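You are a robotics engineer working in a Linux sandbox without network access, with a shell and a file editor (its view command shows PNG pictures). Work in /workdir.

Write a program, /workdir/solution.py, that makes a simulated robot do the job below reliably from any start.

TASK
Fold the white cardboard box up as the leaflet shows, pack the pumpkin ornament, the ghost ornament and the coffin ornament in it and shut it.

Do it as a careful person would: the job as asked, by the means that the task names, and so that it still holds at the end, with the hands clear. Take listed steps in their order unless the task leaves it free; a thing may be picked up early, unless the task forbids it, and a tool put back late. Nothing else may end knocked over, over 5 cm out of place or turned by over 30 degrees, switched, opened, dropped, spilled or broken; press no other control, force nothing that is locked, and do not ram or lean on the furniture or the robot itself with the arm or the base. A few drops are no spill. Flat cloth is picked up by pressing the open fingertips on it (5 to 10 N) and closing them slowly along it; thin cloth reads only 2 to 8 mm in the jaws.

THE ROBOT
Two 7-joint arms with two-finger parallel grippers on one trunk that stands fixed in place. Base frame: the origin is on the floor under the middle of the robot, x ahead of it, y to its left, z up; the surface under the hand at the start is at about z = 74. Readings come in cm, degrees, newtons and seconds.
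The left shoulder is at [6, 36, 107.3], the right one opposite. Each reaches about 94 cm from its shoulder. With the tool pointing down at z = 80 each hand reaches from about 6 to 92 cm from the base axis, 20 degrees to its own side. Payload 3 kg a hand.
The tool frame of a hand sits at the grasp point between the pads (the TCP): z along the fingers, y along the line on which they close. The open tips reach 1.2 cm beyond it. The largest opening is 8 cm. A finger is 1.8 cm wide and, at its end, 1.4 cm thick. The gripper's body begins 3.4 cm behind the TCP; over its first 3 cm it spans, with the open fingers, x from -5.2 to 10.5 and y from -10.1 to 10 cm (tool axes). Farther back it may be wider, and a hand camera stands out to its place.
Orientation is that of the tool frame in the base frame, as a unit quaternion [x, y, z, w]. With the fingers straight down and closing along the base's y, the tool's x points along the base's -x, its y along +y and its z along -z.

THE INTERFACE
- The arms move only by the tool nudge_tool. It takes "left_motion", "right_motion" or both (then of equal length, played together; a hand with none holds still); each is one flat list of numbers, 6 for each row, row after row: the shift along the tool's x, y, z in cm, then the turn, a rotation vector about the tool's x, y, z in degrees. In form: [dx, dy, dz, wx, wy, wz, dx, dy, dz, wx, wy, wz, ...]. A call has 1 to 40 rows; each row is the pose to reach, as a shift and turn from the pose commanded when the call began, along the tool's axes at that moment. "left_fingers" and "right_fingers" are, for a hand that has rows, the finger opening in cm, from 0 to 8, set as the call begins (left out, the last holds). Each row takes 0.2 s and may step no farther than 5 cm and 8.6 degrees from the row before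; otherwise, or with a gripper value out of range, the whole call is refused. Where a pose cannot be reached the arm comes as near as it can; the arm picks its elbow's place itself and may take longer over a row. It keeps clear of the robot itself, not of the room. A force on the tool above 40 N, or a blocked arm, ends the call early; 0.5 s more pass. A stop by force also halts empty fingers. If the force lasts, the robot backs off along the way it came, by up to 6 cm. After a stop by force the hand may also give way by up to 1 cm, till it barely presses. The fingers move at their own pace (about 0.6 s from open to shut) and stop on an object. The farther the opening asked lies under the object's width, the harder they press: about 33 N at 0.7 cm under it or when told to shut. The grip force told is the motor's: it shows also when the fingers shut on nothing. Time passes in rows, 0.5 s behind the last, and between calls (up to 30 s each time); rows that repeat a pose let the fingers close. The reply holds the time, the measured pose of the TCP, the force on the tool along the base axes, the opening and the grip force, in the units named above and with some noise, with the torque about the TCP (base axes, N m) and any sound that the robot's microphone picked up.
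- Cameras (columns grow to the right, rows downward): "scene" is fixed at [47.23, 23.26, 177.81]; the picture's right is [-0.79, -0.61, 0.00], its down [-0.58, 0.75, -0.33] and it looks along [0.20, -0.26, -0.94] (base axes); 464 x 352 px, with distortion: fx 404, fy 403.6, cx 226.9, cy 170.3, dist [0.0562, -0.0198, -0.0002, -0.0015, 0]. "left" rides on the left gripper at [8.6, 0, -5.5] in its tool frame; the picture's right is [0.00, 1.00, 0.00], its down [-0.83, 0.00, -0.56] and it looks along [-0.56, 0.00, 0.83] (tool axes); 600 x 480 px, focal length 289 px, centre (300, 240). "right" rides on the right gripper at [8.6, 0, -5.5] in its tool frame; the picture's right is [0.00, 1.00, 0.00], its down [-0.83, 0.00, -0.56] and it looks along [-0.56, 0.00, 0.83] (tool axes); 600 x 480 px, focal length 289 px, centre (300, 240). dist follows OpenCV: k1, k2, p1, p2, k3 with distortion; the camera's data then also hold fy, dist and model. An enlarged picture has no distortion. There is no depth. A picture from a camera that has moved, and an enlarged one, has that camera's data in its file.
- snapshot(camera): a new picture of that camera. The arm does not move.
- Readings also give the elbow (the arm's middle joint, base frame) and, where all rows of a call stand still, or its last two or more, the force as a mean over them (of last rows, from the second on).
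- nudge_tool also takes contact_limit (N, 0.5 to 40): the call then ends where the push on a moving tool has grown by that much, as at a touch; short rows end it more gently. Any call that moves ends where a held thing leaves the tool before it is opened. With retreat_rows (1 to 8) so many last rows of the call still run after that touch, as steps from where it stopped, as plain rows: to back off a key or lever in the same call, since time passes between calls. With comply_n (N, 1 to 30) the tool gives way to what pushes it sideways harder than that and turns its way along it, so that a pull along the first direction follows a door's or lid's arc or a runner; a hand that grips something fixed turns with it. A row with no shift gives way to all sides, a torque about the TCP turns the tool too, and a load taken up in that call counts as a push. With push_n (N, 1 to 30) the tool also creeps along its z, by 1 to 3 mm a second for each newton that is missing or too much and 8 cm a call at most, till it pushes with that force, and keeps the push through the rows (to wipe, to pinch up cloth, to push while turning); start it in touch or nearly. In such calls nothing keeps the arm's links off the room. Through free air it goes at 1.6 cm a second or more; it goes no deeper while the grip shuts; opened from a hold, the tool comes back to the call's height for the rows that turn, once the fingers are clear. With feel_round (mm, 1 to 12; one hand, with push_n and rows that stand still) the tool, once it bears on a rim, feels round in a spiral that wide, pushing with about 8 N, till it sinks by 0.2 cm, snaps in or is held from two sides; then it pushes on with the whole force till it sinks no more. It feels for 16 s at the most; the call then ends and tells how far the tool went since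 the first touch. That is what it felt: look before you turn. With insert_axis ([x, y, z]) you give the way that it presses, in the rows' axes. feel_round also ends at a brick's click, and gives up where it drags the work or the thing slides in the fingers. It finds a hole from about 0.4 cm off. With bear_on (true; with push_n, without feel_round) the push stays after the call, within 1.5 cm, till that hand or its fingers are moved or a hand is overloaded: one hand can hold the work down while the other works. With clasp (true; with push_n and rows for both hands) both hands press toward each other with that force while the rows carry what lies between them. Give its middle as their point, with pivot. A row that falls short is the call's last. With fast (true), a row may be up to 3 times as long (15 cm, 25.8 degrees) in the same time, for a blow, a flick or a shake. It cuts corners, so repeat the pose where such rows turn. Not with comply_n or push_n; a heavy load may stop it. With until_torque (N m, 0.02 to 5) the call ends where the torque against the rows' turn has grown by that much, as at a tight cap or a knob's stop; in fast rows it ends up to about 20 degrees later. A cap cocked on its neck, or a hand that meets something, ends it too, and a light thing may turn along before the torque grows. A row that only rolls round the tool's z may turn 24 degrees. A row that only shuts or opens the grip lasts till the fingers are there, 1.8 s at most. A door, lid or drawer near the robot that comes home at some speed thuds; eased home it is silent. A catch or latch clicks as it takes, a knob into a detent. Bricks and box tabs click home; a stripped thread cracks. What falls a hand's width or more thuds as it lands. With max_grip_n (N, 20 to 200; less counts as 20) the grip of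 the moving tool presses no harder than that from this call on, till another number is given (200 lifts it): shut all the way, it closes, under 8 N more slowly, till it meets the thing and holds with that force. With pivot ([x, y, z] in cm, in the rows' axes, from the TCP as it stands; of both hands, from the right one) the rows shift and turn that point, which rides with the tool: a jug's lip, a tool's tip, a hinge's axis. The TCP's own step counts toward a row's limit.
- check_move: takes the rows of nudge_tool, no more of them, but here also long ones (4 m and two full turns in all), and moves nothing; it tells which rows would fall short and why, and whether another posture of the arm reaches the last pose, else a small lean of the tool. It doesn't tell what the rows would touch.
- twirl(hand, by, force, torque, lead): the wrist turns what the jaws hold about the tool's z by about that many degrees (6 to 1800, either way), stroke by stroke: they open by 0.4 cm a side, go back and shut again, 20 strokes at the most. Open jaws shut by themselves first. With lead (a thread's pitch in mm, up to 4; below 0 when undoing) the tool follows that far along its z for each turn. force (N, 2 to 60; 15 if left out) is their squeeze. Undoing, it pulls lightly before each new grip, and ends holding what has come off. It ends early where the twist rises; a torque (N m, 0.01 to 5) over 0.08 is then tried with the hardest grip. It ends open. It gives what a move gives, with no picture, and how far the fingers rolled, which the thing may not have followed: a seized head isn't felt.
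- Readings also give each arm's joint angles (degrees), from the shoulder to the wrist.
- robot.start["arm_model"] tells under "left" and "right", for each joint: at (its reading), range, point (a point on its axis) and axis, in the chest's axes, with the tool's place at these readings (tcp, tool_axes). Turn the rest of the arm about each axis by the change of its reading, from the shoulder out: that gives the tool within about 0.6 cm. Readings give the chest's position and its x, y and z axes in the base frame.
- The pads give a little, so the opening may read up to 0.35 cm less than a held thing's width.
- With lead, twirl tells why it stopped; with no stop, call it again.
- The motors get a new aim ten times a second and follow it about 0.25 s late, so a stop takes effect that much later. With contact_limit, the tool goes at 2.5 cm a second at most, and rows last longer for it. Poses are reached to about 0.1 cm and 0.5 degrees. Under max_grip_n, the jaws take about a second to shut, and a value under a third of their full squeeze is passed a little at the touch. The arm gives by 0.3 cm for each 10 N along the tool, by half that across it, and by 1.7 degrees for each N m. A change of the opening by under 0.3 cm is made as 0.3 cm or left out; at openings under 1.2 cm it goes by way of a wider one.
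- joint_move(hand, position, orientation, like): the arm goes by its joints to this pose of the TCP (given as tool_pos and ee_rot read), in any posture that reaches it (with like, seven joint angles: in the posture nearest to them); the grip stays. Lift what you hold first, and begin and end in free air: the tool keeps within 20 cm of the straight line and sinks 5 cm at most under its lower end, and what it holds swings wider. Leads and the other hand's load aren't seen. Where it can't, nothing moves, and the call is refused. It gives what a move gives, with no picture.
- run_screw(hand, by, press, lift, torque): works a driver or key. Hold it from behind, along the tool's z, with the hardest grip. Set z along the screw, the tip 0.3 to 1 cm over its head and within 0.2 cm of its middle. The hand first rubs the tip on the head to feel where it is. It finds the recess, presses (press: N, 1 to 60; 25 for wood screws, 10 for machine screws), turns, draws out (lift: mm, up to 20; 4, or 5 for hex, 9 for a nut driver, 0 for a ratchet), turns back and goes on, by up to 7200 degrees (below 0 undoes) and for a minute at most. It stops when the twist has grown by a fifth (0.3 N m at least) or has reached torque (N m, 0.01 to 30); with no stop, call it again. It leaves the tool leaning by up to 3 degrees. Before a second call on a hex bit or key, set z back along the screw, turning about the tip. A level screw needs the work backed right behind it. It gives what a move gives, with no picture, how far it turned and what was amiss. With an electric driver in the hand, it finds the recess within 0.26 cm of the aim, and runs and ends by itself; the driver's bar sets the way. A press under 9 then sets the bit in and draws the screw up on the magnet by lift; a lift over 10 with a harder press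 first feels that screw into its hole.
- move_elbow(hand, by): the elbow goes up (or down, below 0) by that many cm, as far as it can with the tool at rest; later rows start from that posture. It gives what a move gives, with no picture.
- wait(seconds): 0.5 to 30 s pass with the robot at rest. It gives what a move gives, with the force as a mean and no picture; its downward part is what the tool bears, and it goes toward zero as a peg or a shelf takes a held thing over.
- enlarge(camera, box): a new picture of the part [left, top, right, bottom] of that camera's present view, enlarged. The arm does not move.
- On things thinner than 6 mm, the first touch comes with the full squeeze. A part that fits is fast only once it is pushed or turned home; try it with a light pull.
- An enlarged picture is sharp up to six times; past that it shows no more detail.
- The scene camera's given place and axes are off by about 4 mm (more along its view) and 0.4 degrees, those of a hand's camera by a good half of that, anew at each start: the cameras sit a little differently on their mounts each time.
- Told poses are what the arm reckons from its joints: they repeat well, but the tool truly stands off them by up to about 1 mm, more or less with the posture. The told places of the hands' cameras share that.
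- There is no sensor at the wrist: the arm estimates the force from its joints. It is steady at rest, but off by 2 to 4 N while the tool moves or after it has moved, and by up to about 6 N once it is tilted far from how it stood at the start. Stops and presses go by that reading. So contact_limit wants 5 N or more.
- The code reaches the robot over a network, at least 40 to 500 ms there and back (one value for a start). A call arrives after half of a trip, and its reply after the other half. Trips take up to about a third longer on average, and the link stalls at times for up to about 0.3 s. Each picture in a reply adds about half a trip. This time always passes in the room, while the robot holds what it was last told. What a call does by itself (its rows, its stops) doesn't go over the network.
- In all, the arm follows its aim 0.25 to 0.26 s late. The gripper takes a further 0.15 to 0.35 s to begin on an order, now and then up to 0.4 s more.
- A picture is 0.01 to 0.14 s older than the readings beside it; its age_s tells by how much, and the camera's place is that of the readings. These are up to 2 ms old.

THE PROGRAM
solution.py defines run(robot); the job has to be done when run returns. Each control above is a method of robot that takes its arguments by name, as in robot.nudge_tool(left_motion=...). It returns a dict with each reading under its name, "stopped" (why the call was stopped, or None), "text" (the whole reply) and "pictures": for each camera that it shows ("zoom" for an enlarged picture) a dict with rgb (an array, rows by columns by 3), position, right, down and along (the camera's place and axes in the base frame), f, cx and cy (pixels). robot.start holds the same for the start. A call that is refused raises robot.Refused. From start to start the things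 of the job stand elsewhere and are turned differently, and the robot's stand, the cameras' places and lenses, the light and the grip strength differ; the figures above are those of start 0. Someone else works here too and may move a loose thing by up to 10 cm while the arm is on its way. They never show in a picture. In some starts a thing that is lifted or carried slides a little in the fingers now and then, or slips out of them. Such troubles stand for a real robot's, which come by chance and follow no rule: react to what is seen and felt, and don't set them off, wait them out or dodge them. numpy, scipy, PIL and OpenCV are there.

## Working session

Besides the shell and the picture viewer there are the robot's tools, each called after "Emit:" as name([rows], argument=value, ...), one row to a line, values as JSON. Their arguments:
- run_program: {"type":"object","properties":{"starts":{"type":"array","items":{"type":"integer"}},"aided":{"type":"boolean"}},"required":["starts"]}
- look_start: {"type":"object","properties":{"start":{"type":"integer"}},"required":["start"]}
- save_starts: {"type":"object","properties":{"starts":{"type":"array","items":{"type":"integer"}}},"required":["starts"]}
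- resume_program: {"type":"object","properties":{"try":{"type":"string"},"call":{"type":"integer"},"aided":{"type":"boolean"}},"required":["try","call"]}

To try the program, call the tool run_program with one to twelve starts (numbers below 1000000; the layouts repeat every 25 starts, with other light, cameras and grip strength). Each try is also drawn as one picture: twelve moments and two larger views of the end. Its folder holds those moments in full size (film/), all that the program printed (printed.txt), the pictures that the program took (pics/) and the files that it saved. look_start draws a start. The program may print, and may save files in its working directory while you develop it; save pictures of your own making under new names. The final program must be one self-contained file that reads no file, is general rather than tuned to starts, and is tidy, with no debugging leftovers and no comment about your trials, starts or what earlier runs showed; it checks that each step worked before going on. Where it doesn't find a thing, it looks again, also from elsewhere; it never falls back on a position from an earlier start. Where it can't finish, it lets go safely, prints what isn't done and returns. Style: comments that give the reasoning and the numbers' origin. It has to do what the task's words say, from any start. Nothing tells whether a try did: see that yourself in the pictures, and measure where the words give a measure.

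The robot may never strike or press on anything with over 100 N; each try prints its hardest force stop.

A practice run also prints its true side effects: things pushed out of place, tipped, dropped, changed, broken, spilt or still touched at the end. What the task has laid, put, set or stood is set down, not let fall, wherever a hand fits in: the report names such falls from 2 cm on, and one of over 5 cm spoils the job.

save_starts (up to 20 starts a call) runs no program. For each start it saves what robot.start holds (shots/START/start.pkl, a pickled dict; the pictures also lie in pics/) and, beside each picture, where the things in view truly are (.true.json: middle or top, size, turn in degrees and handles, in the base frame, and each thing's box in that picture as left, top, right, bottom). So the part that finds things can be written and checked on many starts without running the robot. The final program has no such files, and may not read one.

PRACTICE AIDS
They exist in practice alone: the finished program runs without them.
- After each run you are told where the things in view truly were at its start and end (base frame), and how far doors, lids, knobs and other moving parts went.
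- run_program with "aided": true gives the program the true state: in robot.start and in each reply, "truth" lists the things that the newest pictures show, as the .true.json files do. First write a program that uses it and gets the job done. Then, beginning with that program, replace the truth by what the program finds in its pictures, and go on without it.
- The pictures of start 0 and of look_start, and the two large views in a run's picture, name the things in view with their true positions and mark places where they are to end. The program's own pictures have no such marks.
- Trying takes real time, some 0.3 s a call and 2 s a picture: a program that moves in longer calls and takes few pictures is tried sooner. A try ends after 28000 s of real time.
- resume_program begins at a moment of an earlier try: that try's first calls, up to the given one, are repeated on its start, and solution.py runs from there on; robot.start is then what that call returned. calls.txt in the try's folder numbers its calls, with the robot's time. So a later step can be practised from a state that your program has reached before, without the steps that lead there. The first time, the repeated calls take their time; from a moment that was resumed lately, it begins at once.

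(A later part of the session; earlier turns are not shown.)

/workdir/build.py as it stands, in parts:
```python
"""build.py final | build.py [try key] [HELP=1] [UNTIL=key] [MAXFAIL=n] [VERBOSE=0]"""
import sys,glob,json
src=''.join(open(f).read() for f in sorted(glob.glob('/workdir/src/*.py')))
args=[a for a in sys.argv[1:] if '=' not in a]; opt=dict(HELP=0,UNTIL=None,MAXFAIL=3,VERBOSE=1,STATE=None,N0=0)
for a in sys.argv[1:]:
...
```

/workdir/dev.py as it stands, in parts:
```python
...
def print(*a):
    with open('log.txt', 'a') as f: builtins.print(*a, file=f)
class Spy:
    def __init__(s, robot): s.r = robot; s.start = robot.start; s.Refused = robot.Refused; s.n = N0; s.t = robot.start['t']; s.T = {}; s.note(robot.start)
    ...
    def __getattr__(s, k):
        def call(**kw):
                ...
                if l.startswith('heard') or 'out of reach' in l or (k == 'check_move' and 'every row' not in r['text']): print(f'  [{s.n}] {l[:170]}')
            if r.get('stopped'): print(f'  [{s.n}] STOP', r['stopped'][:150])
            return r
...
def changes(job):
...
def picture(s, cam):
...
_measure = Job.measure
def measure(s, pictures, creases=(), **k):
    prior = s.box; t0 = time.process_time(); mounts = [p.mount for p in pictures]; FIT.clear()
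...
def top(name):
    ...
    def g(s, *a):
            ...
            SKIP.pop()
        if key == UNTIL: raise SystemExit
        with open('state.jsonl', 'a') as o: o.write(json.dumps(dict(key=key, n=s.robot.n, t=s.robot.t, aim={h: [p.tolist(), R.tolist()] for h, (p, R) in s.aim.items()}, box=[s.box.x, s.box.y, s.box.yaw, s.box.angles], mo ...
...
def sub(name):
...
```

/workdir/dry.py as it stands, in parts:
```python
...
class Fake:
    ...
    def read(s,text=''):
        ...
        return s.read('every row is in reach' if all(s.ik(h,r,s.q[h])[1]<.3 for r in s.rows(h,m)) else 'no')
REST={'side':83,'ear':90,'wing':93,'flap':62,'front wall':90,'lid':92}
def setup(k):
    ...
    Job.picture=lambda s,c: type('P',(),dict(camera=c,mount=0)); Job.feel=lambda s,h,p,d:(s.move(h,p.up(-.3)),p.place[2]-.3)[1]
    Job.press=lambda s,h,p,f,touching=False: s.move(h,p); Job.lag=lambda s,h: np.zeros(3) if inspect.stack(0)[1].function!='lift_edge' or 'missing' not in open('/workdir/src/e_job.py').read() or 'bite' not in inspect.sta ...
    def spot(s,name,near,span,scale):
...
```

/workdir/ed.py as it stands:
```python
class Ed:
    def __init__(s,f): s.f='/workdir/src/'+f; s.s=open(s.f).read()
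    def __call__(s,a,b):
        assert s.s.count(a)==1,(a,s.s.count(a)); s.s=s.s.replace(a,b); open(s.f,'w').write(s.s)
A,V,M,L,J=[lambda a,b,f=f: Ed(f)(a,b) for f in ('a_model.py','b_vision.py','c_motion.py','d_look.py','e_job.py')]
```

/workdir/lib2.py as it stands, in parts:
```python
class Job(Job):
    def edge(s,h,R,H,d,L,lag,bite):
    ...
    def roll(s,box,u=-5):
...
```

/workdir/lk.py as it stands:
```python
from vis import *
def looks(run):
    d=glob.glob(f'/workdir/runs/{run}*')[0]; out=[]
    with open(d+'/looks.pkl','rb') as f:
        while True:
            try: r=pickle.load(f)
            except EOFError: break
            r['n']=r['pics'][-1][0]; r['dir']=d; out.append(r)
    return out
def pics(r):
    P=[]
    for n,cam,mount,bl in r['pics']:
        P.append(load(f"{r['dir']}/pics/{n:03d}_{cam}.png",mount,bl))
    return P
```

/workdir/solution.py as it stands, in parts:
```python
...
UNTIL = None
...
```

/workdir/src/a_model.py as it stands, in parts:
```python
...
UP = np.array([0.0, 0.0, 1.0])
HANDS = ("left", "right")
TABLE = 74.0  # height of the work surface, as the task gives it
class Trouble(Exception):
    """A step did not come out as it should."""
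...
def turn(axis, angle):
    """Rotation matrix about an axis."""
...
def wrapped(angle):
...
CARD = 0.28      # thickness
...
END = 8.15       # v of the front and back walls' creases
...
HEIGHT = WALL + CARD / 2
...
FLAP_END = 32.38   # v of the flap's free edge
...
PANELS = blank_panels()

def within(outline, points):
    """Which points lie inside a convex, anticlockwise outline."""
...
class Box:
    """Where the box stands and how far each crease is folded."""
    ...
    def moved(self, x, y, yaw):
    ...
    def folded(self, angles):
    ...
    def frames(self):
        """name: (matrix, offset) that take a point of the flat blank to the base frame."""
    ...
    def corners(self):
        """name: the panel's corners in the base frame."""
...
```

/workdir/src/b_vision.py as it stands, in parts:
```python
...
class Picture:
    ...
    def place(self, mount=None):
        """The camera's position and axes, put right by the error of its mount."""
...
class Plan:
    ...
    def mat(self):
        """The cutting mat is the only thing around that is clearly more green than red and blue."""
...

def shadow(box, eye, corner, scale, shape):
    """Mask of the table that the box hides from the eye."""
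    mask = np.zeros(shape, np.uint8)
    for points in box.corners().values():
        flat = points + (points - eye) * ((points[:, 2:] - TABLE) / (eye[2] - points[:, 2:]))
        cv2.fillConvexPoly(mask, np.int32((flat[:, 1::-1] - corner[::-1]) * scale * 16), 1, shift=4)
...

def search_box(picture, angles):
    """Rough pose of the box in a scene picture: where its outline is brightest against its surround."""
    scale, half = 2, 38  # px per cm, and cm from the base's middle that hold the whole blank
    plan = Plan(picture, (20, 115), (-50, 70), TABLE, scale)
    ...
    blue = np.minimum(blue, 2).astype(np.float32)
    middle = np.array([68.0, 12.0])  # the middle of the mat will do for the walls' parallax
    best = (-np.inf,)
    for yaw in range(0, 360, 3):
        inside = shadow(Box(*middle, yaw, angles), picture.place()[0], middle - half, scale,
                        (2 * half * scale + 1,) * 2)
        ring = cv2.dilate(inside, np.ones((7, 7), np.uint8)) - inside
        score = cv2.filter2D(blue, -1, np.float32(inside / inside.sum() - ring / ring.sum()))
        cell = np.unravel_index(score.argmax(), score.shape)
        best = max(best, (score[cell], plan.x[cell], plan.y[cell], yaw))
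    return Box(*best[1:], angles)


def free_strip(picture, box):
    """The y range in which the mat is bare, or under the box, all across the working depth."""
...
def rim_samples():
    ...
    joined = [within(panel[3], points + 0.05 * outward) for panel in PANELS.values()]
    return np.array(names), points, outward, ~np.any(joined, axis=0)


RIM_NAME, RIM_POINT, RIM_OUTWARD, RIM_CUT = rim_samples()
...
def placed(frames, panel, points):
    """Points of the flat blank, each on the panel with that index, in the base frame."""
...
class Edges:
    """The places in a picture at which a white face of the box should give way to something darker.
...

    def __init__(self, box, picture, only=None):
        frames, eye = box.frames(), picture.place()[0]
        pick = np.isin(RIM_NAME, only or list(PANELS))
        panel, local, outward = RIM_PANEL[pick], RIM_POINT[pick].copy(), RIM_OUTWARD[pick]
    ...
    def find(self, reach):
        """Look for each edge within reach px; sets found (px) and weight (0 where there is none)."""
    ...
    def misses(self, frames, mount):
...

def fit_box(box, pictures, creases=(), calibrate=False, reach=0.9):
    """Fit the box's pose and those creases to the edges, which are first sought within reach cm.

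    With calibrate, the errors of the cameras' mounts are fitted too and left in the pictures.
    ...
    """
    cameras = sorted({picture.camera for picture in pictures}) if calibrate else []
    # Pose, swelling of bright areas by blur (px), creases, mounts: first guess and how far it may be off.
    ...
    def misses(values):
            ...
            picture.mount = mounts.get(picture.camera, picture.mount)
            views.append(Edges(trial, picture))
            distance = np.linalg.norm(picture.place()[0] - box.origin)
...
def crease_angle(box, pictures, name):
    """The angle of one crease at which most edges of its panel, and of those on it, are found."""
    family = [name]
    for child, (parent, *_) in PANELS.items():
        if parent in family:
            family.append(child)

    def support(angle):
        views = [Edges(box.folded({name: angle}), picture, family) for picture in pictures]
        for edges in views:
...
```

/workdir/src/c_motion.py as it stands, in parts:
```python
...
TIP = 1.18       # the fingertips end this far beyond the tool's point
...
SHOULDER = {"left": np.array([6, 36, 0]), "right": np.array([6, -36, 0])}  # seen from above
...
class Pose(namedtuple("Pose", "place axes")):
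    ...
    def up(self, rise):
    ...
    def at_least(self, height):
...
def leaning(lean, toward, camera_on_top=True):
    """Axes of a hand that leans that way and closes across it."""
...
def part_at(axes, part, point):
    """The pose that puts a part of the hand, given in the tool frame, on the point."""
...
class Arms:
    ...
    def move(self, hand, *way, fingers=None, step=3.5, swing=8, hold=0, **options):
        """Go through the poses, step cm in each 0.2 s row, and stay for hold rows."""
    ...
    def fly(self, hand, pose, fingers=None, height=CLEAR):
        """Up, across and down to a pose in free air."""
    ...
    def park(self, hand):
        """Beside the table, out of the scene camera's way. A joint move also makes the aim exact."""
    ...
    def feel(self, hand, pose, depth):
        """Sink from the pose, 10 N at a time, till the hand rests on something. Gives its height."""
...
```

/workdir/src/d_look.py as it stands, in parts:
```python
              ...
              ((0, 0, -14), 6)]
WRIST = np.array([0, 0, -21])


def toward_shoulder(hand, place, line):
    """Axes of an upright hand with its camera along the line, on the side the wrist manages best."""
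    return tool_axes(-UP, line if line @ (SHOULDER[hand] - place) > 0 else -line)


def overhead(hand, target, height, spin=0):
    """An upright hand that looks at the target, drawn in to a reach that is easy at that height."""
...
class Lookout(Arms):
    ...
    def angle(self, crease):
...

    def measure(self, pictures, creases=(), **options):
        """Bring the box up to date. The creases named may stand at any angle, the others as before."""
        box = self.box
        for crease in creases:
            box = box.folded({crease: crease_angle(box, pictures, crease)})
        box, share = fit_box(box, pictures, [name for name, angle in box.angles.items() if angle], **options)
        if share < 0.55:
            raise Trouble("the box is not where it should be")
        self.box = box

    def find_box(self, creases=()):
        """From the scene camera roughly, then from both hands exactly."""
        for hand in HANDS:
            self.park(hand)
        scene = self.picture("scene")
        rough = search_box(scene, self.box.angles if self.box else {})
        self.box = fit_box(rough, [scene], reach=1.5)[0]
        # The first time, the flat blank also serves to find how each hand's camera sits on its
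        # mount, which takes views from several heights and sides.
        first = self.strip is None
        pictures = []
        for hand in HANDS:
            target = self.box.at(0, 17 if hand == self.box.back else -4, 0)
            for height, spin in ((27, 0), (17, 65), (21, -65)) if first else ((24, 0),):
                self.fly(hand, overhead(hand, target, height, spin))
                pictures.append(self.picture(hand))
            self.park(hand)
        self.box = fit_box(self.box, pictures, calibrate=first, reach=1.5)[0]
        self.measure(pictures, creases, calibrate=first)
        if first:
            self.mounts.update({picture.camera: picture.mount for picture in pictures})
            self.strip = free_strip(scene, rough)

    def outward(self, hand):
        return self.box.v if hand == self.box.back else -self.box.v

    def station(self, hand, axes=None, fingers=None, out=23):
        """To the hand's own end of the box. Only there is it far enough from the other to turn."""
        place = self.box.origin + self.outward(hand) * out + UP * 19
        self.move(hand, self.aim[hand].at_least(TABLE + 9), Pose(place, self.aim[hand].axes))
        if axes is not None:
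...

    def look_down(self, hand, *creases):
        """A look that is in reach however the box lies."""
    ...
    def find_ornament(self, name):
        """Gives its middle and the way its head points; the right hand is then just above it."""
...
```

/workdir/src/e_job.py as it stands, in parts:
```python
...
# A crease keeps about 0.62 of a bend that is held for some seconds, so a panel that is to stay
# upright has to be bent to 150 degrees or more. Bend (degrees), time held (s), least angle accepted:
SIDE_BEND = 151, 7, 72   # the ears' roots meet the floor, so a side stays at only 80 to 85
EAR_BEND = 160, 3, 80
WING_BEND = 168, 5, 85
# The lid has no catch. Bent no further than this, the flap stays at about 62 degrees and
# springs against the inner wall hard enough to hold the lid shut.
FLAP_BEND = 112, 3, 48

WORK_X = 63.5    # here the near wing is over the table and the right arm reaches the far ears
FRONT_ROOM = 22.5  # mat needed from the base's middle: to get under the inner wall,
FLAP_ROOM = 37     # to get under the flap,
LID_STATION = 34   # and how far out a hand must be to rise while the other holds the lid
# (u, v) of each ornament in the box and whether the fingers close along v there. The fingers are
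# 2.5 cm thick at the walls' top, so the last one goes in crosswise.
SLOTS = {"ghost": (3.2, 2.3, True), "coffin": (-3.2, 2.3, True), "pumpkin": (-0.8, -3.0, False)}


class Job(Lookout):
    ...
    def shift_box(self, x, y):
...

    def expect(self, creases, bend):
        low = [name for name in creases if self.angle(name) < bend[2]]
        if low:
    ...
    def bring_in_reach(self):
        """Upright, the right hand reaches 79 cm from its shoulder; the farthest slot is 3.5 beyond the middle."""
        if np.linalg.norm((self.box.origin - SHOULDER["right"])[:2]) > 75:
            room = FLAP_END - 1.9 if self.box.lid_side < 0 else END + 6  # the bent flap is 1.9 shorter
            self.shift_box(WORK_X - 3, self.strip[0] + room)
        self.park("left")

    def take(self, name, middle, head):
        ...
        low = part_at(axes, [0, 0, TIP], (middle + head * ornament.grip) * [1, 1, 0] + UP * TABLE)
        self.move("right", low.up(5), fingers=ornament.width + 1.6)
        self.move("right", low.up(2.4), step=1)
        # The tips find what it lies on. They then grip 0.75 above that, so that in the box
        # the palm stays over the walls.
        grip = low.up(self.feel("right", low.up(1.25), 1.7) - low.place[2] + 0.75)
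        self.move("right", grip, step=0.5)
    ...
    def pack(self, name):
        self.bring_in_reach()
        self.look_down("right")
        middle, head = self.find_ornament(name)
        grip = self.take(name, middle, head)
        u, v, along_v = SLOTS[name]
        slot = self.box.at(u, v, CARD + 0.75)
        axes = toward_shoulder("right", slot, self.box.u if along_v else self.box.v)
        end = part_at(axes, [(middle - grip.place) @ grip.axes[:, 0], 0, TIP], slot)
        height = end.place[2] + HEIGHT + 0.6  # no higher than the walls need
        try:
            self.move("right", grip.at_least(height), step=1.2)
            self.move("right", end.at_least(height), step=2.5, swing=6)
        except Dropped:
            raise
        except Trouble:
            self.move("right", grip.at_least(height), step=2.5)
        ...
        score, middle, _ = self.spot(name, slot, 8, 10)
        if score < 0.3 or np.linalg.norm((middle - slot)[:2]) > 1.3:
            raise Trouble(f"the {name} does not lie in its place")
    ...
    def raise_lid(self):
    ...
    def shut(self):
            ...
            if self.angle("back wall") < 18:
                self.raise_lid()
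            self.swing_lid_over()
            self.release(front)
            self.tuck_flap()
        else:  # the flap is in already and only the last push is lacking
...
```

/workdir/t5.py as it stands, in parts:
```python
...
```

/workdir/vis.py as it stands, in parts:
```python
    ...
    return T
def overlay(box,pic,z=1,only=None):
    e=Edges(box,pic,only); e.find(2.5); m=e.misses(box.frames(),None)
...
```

View /workdir/v/a.png

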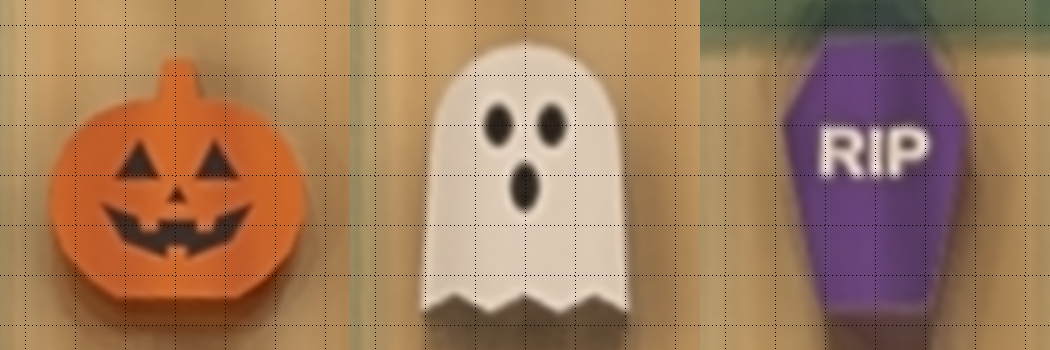

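```bash
cd /workdir && ls runs/049_start0/pics/*.png | xargs -n1 basename | tr '\n' ' '; echo; tail -2 runs/049_start0/calls.txt; awk '{print $4}' runs/049_start0/calls.txt | sort | uniq -c; grep -n snapshot runs/049_start0/calls.txt | head -12 | tr '\n' ' '
```

```text
000_left.png 000_right.png 000_scene.png 012_scene.png 015_left.png 019_left.png 023_left.png 032_right.png 035_right.png 039_right.png 061_left.png 087_left.png 111_left.png 130_left.png 153_left.png 177_right.png 199_right.png 214_left.png 235_left.png 258_left.png 302_left.png 316_left.png 331_right.png 394_right.png 408_left.png 415_right.png 418_right.png 422_right.png 444_right.png 451_right.png 454_right.png 458_right.png 480_right.png 487_right.png 490_right.png 494_right.png 515_right.png 530_right.png 572_scene.png 575_left.png 582_right.png 598_right.png 632_scene.png 635_left.png 642_right.png 658_right.png 
616 1196.1 s nudge_tool
617 1197.4 s nudge_tool
      4 check_move
     20 joint_move
    497 nudge_tool
     43 snapshot
     53 wait
10:10 10.7 s snapshot 13:13 15.5 s snapshot 16:16 19.2 s snapshot 19:19 24.7 s snapshot 26:26 37.3 s snapshot 29:29 41.0 s snapshot 32:32 46.5 s snapshot 49:49 76.1 s snapshot 69:69 126.0 s snapshot 88:88 166.8 s snapshot 104:104 196.6 s snapshot 124:124 246.6 s snapshot 
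```

```bash
cd /workdir && python3 - <<'EOF'
s=open('lk.py').read()
s=s[:s.index('def pics')]+'''def pics(r):
    ns=[int(l.split()[0]) for l in open(r['dir']+'/calls.txt') if 'snapshot' in l]
    fs=[f for f in sorted(glob.glob(r['dir']+'/pics/*.png'),key=lambda f:int(f.split('/')[-1].split('_')[0])) if not f.split('/')[-1].startswith('000')]
    m=dict(zip(ns[::-1],fs[::-1]))
    return [load(m[n],mount,bl) for n,cam,mount,bl in r['pics']]
'''
open('lk.py','w').write(s)
EOF
python3 t5.py
```

```text
Traceback (most recent call last):
  File "/workdir/t5.py", line 6, in <module>
    print(R[36]['pics'][0][2],R[36]['pics'][-1][2])
          ~^^^^
KeyError: 36
```

View /workdir/v/a.png

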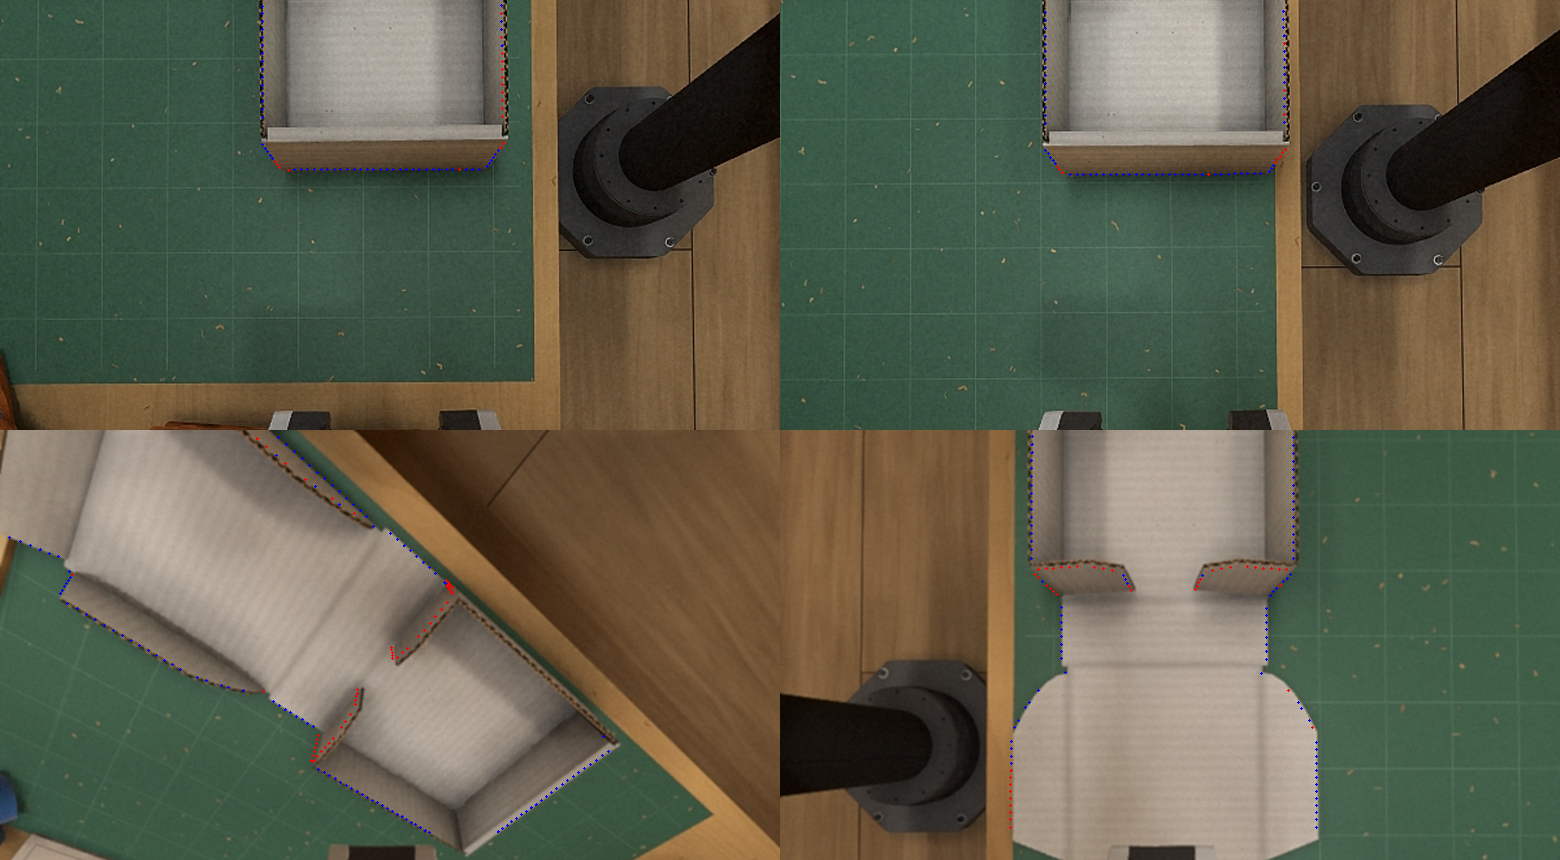

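```bash
cd /workdir && cat > t6.py <<'EOF'
from lk import *
import collections,sys
res=collections.defaultdict(list)
for r in looks(sys.argv[1] if len(sys.argv)>1 else '049'):
    if r['n']>440: break
    b=Box(*r['true']); 
    for p in pics(r):
        e=Edges(b,p); e.find(4); m=e.misses(b.frames(),None); names=np.array(list(PANELS))[e.panel]
        d=np.linalg.norm(placed(b.frames(),e.panel,e.local)-p.place()[0],axis=1)/289
        out=[]
        for nme in set(names):
            k=(names==nme)&(e.weight>.3); O=PANELS[nme][3]; A=O; B=np.roll(O,-1,0); t=(B-A)/np.linalg.norm(B-A,axis=1)[:,None]
            side=np.abs(np.cross(t[None],e.local[:,None,:2]-A[None])).argmin(1)
            for i in set(side[k]):
                kk=k&(side==i)
                if kk.sum()>=4: res[(nme,tuple(np.round((A[i]+B[i])/2,1).tolist()),'up' if abs(b.angles.get(nme,0))+abs(b.angles.get(PANELS[nme][0],0))>30 else 'flat',p.camera[0])].append(np.median((m*d)[kk]))
for k in sorted(res):
    if len(res[k])>=2 and (k[2]=='up' or abs(np.mean(res[k]))>.07): print(k,np.round(res[k],2))
print(looks('049')[0]['pics'][0][2],looks('049')[0]['pics'][-1][2])
EOF
python3 t6.py 2>&1 | grep -v Warn | cut -c1-150
```

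```text
  side=np.abs(np.cross(t[None],e.local[:,None,:2]-A[None])).argmin(1)
(np.str_('far back ear'), (9.7, 13.4), 'up', 'r') [-0.09  0.26  0.23  0.24]
(np.str_('far back ear'), (10.2, 7.9), 'up', 'r') [-0.15 -0.29 -0.26 -0.27]
(np.str_('far back ear'), (12.4, 9.7), 'flat', 'l') [-0.13 -0.08 -0.12 -0.01 -0.09]
(np.str_('far back ear'), (12.4, 9.7), 'flat', 'r') [-0.09 -0.18 -0.12]
(np.str_('far back ear'), (12.4, 9.7), 'up', 'r') [0.1  0.26 0.22 0.21 0.23]
(np.str_('far front ear'), (9.7, -13.8), 'up', 'l') [0.18 0.02 0.14]
(np.str_('far front ear'), (12.4, -9.8), 'up', 'l') [-0.09 -0.1   0.03  0.07]
(np.str_('far side'), (12.6, 0.0), 'flat', 'r') [-0.07 -0.09 -0.07]
(np.str_('far side'), (12.6, 0.0), 'up', 'l') [-0.05 -0.07 -0.06 -0.05 -0.06  0.05 -0.02]
(np.str_('far side'), (12.6, 0.0), 'up', 'r') [ 0.08  0.08 -0.    0.01  0.03]
(np.str_('far wing'), (9.3, 26.8), 'up', 'r') [-0.08 -0.11 -0.06 -0.12]
(np.str_('far wing'), (11.3, 22.1), 'up', 'r') [-0.04 -0.07 -0.04 -0.02]
(np.str_('flap'), (-6.1, 30.3), 'flat', 'r') [ 0.29  0.22  0.27 -0.14]
(np.str_('flap'), (0.0, 32.4), 'flat', 'r') [-0.08 -0.12 -0.08 -0.02]
(np.str_('flap'), (6.1, 30.3), 'flat', 'r') [-0.23 -0.2   0.18]
(np.str_('flap'), (6.1, 30.3), 'up', 'r') [ 0.   -0.01 -0.    0.03]
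(np.str_('front wall'), (-7.8, -10.6), 'flat', 'l') [0.17 0.18]
(np.str_('front wall'), (-7.8, -10.6), 'up', 'l') [ 0.13 -0.02  0.05]
(np.str_('front wall'), (0.0, -8.2), 'up', 'l') [ 0.04 -0.08 -0.06]
(np.str_('front wall'), (7.8, -10.6), 'flat', 'l') [-0.14 -0.14]
(np.str_('front wall'), (7.8, -10.6), 'up', 'l') [-0.03 -0.04]
(np.str_('inner wall'), (-7.2, -16.1), 'flat', 'l') [-0.02 -0.04 -0.07  0.    0.06  0.03  0.24  0.16  0.17  0.18]
(np.str_('inner wall'), (0.0, -18.4), 'flat', 'l') [0.08 0.27 0.05 0.08 0.07 0.01 0.16 0.14 0.09 0.06 0.05]
(np.str_('near back ear'), (-12.4, 9.7), 'flat', 'l') [0.2  0.12 0.15]
(np.str_('near back ear'), (-12.4, 9.7), 'flat', 'r') [0.15 0.2 ]
(np.str_('near back ear'), (-12.4, 9.7), 'up', 'l') [0.04 0.14]
(np.str_('near back ear'), (-12.4, 9.7), 'up', 'r') [-0.01  0.19  0.26  0.25  0.26]
(np.str_('near back ear'), (-10.2, 7.9), 'up', 'r') [0.29 0.31 0.27]
(np.str_('near back ear'), (-9.7, 13.4), 'flat', 'l') [-0.09 -0.04 -0.12]
(np.str_('near back ear'), (-9.7, 13.4), 'flat', 'r') [-0.1  -0.09 -0.16]
(np.str_('near front ear'), (-12.4, -9.8), 'up', 'l') [0.02 0.13 0.14 0.27 0.18 0.13 0.15]
(np.str_('near front ear'), (-9.7, -13.8), 'flat', 'l') [0.11 0.1  0.11]
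(np.str_('near front ear'), (-9.7, -13.8), 'up', 'l') [ 0.03  0.04  0.05 -0.13  0.09 -0.07]
(np.str_('near side'), (-12.6, 0.0), 'flat', 'l') [0.11 0.06 0.07 0.06]
(np.str_('near side'), (-12.6, 0.0), 'flat', 'r') [0.09 0.17]
(np.str_('near side'), (-12.6, 0.0), 'up', 'l') [0.02 0.16 0.16 0.2  0.17 0.17 0.2  0.17 0.06 0.13]
(np.str_('near side'), (-12.6, 0.0), 'up', 'r') [ 0.03 -0.01]
(np.str_('near wing'), (-11.3, 22.1), 'flat', 'l') [0.3  0.21]
(np.str_('near wing'), (-11.3, 22.1), 'up', 'r') [0.01 0.14 0.15]
(np.str_('near wing'), (-7.3, 20.7), 'up', 'r') [-0.1  -0.11 -0.15]
(np.str_('wall top'), (0.0, -13.1), 'up', 'r') [0.12 0.12 0.13]
[ 0.12  0.05 -0.39 -0.08  0.19  0.29] [ 0.2   0.11  0.17 -0.08  0.12  0.12]
```

```bash
cd /workdir && python3 - <<'EOF'
from ed import *
A('''def within(outline, points):''','''def hanging_on(creases):
    """The panels that move with any of these creases."""
    family = list(creases)
    for name, (parent, *_) in PANELS.items():
        if parent in family and name not in family:
            family.append(name)
    return family


def within(outline, points):''')
V('''def shadow(box, eye, corner, scale, shape):
    """Mask of the table that the box hides from the eye."""
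    mask = np.zeros(shape, np.uint8)
    for points in box.corners().values():
''','''def shadow(box, eye, corner, scale, shape, panels=PANELS):
    """Mask of the table that those panels of the box hide from the eye."""
    mask = np.zeros(shape, np.uint8)
    for points in map(box.corners().get, panels):
''')
V('''def search_box(picture, angles):
    """Rough pose of the box in a scene picture: where its outline is brightest against its surround."""
''','''def search_box(picture, last=None, panels=PANELS):
    """Rough pose of the box in a scene picture: where those panels are brightest against their surround.

    Without a last pose it looks for the flat blank all over the mat.
    """
''')
V('''    middle = np.array([68.0, 12.0])  # the middle of the mat will do for the walls' parallax
    best = (-np.inf,)
    for yaw in range(0, 360, 3):
        inside = shadow(Box(*middle, yaw, angles), picture.place()[0], middle - half, scale,
                        (2 * half * scale + 1,) * 2)
        ring = cv2.dilate(inside, np.ones((7, 7), np.uint8)) - inside
        score = cv2.filter2D(blue, -1, np.float32(inside / inside.sum() - ring / ring.sum()))
        cell = np.unravel_index(score.argmax(), score.shape)
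        best = max(best, (score[cell], plan.x[cell], plan.y[cell], yaw))
    return Box(*best[1:], angles)
''','''    start, reach, swing = (last, 14, 42) if last else (Box(plan.x.mean(), plan.y.mean(), 0), np.inf, 180)
    best = (-np.inf,)
    for yaw in start.yaw + np.arange(-swing, swing + 1, 3):
        inside = shadow(start.moved(start.x, start.y, yaw), picture.place()[0], start.origin[:2] - half, scale,
                        (2 * half * scale + 1,) * 2, panels)
        ring = cv2.dilate(inside, np.ones((7, 7), np.uint8)) - inside
        score = cv2.filter2D(blue, -1, np.float32(inside / inside.sum() - ring / ring.sum()))
        score[np.hypot(plan.x - start.x, plan.y - start.y) > reach] = -np.inf
        cell = np.unravel_index(score.argmax(), score.shape)
        best = max(best, (score[cell], plan.x[cell], plan.y[cell], yaw))
    return start.moved(*best[1:])
''')
V('''    return np.array(names), points, outward, ~np.any(joined, axis=0)
''','''    # The folded wall's top, lit from above between two shaded faces, shows like a cut strip.
    top = np.array(names) == "wall top"
    points[top] += outward[top] * CARD / 2
    return np.array(names), points, outward, ~np.any(joined, axis=0) | top
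''')
V('''    def __init__(self, box, picture, only=None):
        frames, eye = box.frames(), picture.place()[0]
        pick = np.isin(RIM_NAME, only or list(PANELS))''','''    def __init__(self, box, picture, panels=PANELS):
        frames, eye = box.frames(), picture.place()[0]
        pick = np.isin(RIM_NAME, list(panels))''')
V('''def fit_box(box, pictures, creases=(), calibrate=False, reach=0.9):
    """Fit the box's pose and those creases to the edges, which are first sought within reach cm.
''','''def fit_box(box, pictures, panels=PANELS, calibrate=False, reach=0.9):
    """Fit the box's pose and its bent creases to those panels' edges, first sought within reach cm.
''')
V('''    cameras = sorted(''','''    creases = [name for name in panels if box.angles.get(name)]
    cameras = sorted(''')
V("views.append(Edges(trial, picture))","views.append(Edges(trial, picture, panels))")
V('''    family = [name]
    for child, (parent, *_) in PANELS.items():
        if parent in family:
            family.append(child)

    def support(angle):
        views = [Edges(box.folded({name: angle}), picture, family) for picture in pictures]''','''    def support(angle):
        views = [Edges(box.folded({name: angle}), picture, hanging_on([name])) for picture in pictures]''')
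s=open('src/d_look.py').read()
a=s.index('    def measure('); b=s.index('    def look_down(')
s=s[:a]+'''    def measure(self, pictures, creases=(), **options):
        """Bring the box up to date. The creases named may stand at any angle, the others as before."""
        box = self.box
        if creases:
            rough, share = fit_box(box, pictures, apart_from(creases), **options)
            box = rough if share > GOOD_FIT else box
        for crease in creases:
            box = box.folded({crease: crease_angle(box, pictures, crease)})
        box, share = fit_box(box, pictures, **options)
        if share < GOOD_FIT:
            raise Trouble("the box is not where it should be")
        self.box = box

    def find_box(self, creases=()):
        """From the scene camera roughly, then from both hands exactly."""
        for hand in HANDS:
            self.park(hand)
        first, sure = self.strip is None, apart_from(creases)
        scene = self.picture("scene")
        rough = search_box(scene, None if first else self.box, sure)
        self.box = fit_box(rough, [scene], sure, reach=1.5)[0]
        # The first time, the flat blank also serves to find how each camera sits on its mount,
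        # which takes views from several heights and sides.
        pictures = []
        for hand in HANDS:
            target = self.box.at(0, 17 if hand == self.box.back else -4, 0)
            for height, spin in ((27, 0), (17, 65), (21, -65)) if first else ((24, 0),):
                self.fly(hand, overhead(hand, target, height, spin))
                pictures.append(self.picture(hand))
            self.park(hand)
        pictures += [scene] * first
        self.box = fit_box(self.box, pictures, sure, calibrate=first, reach=1.5)[0]
        self.measure(pictures, creases, calibrate=first)
        if first:
            self.mounts = {picture.camera: picture.mount for picture in pictures}
            self.strip = free_strip(scene, self.box)

    def outward(self, hand):
        return self.box.v if hand == self.box.back else -self.box.v

    def station(self, hand, axes=None, fingers=None, out=17):
        """To the hand's own end of the box. Only there is it far enough from the other to turn."""
        place = self.box.origin + self.outward(hand) * out + UP * 20.5
        self.move(hand, self.aim[hand].at_least(TABLE + 9), Pose(place, self.aim[hand].axes))
        if axes is not None:
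            self.fly(hand, Pose(place, axes), fingers)

    def look(self, hand, *creases, out=17):
        """Leaning like this, the camera sees the table from 3 cm behind the hand to 28 cm ahead."""
        self.station(hand, leaning(33, self.outward(hand)), out=out)
        self.measure([self.picture(hand)], creases)

'''+s[b:]
s=s.replace('''WRIST = np.array([0, 0, -21])
''','''WRIST = np.array([0, 0, -21])
GOOD_FIT = 0.55  # share of the box's edges found in place; a right fit has 0.8 or more


def apart_from(creases):
    return [name for name in PANELS if name not in hanging_on(creases)]
''')
open('src/d_look.py','w').write(s)
J('''        """Upright, the right hand reaches 79 cm from its shoulder; the farthest slot is 3.5 beyond the middle."""
        if np.linalg.norm((self.box.origin - SHOULDER["right"])[:2]) > 75:
            room = FLAP_END - 1.9 if self.box.lid_side < 0 else END + 6  # the bent flap is 1.9 shorter
            self.shift_box(WORK_X - 3, self.strip[0] + room)
        self.park("left")
''','''        """Upright, the right hand reaches 80 cm from its shoulder, and the slots lie up to 3.5 cm off the middle."""
        shoulder = SHOULDER["right"]
        if np.linalg.norm((self.box.origin - shoulder)[:2]) > 76.5:
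            # The bent flap ends at v = 30.2, and a finger beside an ornament stands 2 cm over the board's edge.
            y = self.strip[0] + (33 if self.box.lid_side < 0 else FRONT_ROOM)
            x = shoulder[0] + np.sqrt(75.5 ** 2 - (y - shoulder[1]) ** 2)
            self.shift_box(np.clip(x, WORK_X - 4.5, WORK_X), y)
        self.station("left", out=self.left_lookout())

    def left_lookout(self):
        """How far out the left hand watches the box from while the right one packs."""
        return 20 if self.box.front == "left" else 25
''')
J('''        self.look_down("right")
        middle, head = self.find_ornament(name)
        grip = self.take(name, middle, head)
        u, v, along_v = SLOTS[name]
        slot = self.box.at(u, v, CARD + 0.75)
        axes = toward_shoulder("right", slot, self.box.u if along_v else self.box.v)
        end = part_at(axes, [(middle - grip.place) @ grip.axes[:, 0], 0, TIP], slot)
        height = end.place[2] + HEIGHT + 0.6  # no higher than the walls need
        try:
            self.move("right", grip.at_least(height), step=1.2)
            self.move("right", end.at_least(height), step=2.5, swing=6)
''','''        middle, head = self.find_ornament(name)
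        grip = self.take(name, middle, head)
        u, v, along_v = SLOTS[name]
        height = TABLE + HEIGHT + 0.8 + GRIP_HEIGHT + TIP  # no higher than the walls need
        try:
            self.look("left", out=20)
            self.station("left", out=LID_STATION)
            slot = self.box.at(u, v, CARD + GRIP_HEIGHT)
            axes = toward_shoulder("right", slot, self.box.u if along_v else self.box.v)
            end = part_at(axes, [(middle - grip.place) @ grip.axes[:, 0], 0, TIP], slot)
            self.move("right", grip.at_least(height), step=1.2)
            self.move("right", end.at_least(height), step=2.5, swing=6)
''')
J('''        self.station("left", out=self.left_lookout())

    def left_lookout(self):
        """How far out the left hand watches the box from while the right one packs."""
        return 20 if self.box.front == "left" else 25
''','''        self.station("left", leaning(33, self.outward("left")), out=LID_STATION)
''')
J('''        # The tips find what it lies on. They then grip 0.75 above that, so that in the box
        # the palm stays over the walls.
        grip = low.up(self.feel("right", low.up(1.25), 1.7) - low.place[2] + 0.75)''','''        grip = low.up(self.feel("right", low.up(1.25), 1.7) - low.place[2] + GRIP_HEIGHT)''')
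J('''SLOTS = {''','''SLOTS = {''') 
J('''"pumpkin": (-0.8, -3.0, False)}
''','''"pumpkin": (-1.0, -3.0, False)}
GRIP_HEIGHT = 0.75  # fingertips above an ornament's underside, so that in the box the palm clears the walls
''')
J("fingers=ornament.width + 1.6)","fingers=ornament.width + 1.4)")
J("if score < 0.3 or np.linalg","if score < 0.45 or np.linalg")
J('''                self.raise_lid()
''','''                self.raise_lid()
                self.look(back, "back wall", out=LID_STATION)
                self.expect(["back wall"], 15)
''')
s=open('src/e_job.py').read()
s=s.replace('''    def expect(self, creases, bend):
        low = [name for name in creases if self.angle(name) < bend[2]]''','''    def expect(self, creases, least):
        low = [name for name in creases if self.angle(name) < least]''')
import re
s=re.sub(r'(self\.expect\(.*, \w+_BEND)\)',r'\1[2])',s)
s=re.sub(r'_BEND\[0\]','_BEND.angle',s); s=re.sub(r'_BEND\[1\]','_BEND.seconds',s); s=re.sub(r'_BEND\[2\]','_BEND.least',s)
s=s.replace('bend[0]','bend.angle').replace('bend[1]','bend.seconds')
s=s.replace('''# upright has to be bent to 150 degrees or more. Bend (degrees), time held (s), least angle accepted:
SIDE_BEND = 151, 7, 72   #''','''# upright has to be bent to 150 degrees or more. least is the smallest angle accepted afterwards.
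Bend = namedtuple("Bend", "angle seconds least")
SIDE_BEND = Bend(151, 7, 72)  #''').replace('= 160, 3, 80','= Bend(160, 3, 80)').replace('= 168, 5, 85','= Bend(168, 5, 85)').replace('= 112, 3, 48','= Bend(112, 3, 48)')
s=s.replace('LID_STATION = 34 ','LID_STATION = 33 ')
open('src/e_job.py','w').write(s)
d=open('dev.py').read()
d=d.replace("            if r.get('stopped'):","            if TRACE[0] and k == 'nudge_tool':\n                c = changes(JOB)\n                if c: print(f'    [{s.n}]', c, *(f'{h[0]}w{r[h + \"_grip_width\"]}' for h in HANDS if h + '_motion' in kw))\n            if r.get('stopped'):")
d=d.replace("class Spy:","TRACE = [0]\nclass Spy:").replace("        if key == UNTIL: raise SystemExit","        if UNTIL and key.startswith(UNTIL): raise SystemExit\n        TRACE[0] = bool(TRACED) and key.startswith(TRACED)")
open('dev.py','w').write(d)
d=open('build.py').read().replace("VERBOSE=1,","VERBOSE=1,TRACED='',"); open('build.py','w').write(d)
d=open('vis.py').read().replace("only=None","only=PANELS"); open('vis.py','w').write(d)
d=open('dry.py').read().replace("'lid':92}","'lid':92,'back wall':22}"); open('dry.py','w').write(d)
EOF
cat > t7.py <<'EOF'
from lk import *
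import sys
exec(open('/workdir/src/c_motion.py').read()+open('/workdir/src/d_look.py').read())
class L(Lookout):
    def __init__(s): pass
_f=fit_box; last={}
def fit_box(*a,**k):
    r=_f(*a,**k); last['r']=r; return r
for run in sys.argv[1].split(','):
  for r in looks(run):
    if len(sys.argv)>2 and str(r['n']) not in sys.argv[2:]: continue
    l=L(); l.box=Box(*r['prior']); t0=time.time()
    try: l.measure(pics(r),r['creases'])
    except Trouble: pass
    b,s=last['r']; x,y,yaw,A=r['true']
    print(run,r['n'],r['pics'][0][1][0],f's{s:.2f}',np.array([b.x-x,b.y-y,wrapped(b.yaw-yaw)]),*[f'{n}={a:.0f}/{A.get(n,-1):.0f}' for n,a in b.angles.items() if n in r['creases'] or abs(a-A.get(n,a))>3],f'{time.time()-t0:.1f}s')
EOF
python3 t7.py 049 69 124 164 197 259 272 345 358 365 435 | cut -c1-200; python3 dry.py 0 13 | grep -v "side 0.2 @\|1.7 @fold_ear\|@roll_front\|The box is\|fold_wing\|arms 4"
```

```text
049 69 l s0.92 [0.03 0.03 0.05] near side=83/83 0.7s
049 124 l s0.87 [-0.07  0.08  0.32] far side=82/83 0.6s
049 164 r s0.97 [0.   0.17 0.33] far back ear=91/91 near back ear=91/90 0.8s
049 197 l s0.86 [-0.09  0.03  0.25] far front ear=90/89 near front ear=92/90 0.9s
049 259 l s0.89 [-0.09  0.06  0.51] wall top=85/81 front wall=89/90 0.9s
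049 272 l s0.89 [-0.01 -0.05  0.19] wall top=84/81 0.3s
049 345 r s0.93 [ 0.03  0.08 -0.11] flap=62/63 far wing=95/94 near wing=96/95 1.2s
049 358 l s0.90 [-0.04 -0.01 -0.07] wall top=84/81 0.4s
049 365 r s0.88 [-0.    0.16 -0.12] near side=84/89 0.3s
049 435 r s0.86 [ 0.04  0.23 -0.15] near side=84/89 0.3s
start 0 calls 394 t 850 strip [-15.7  42. ] end [59.5 17.3 74. ]
   hands cam|body 0.3 @lift_edge<fold_flap<fold_lid_panels
start 13 calls 383 t 826 strip [-12.  42.] end [63.5  5.  74. ]
   hands body|cam 0.4 @lift_edge<fold_flap<fold_lid_panels
```

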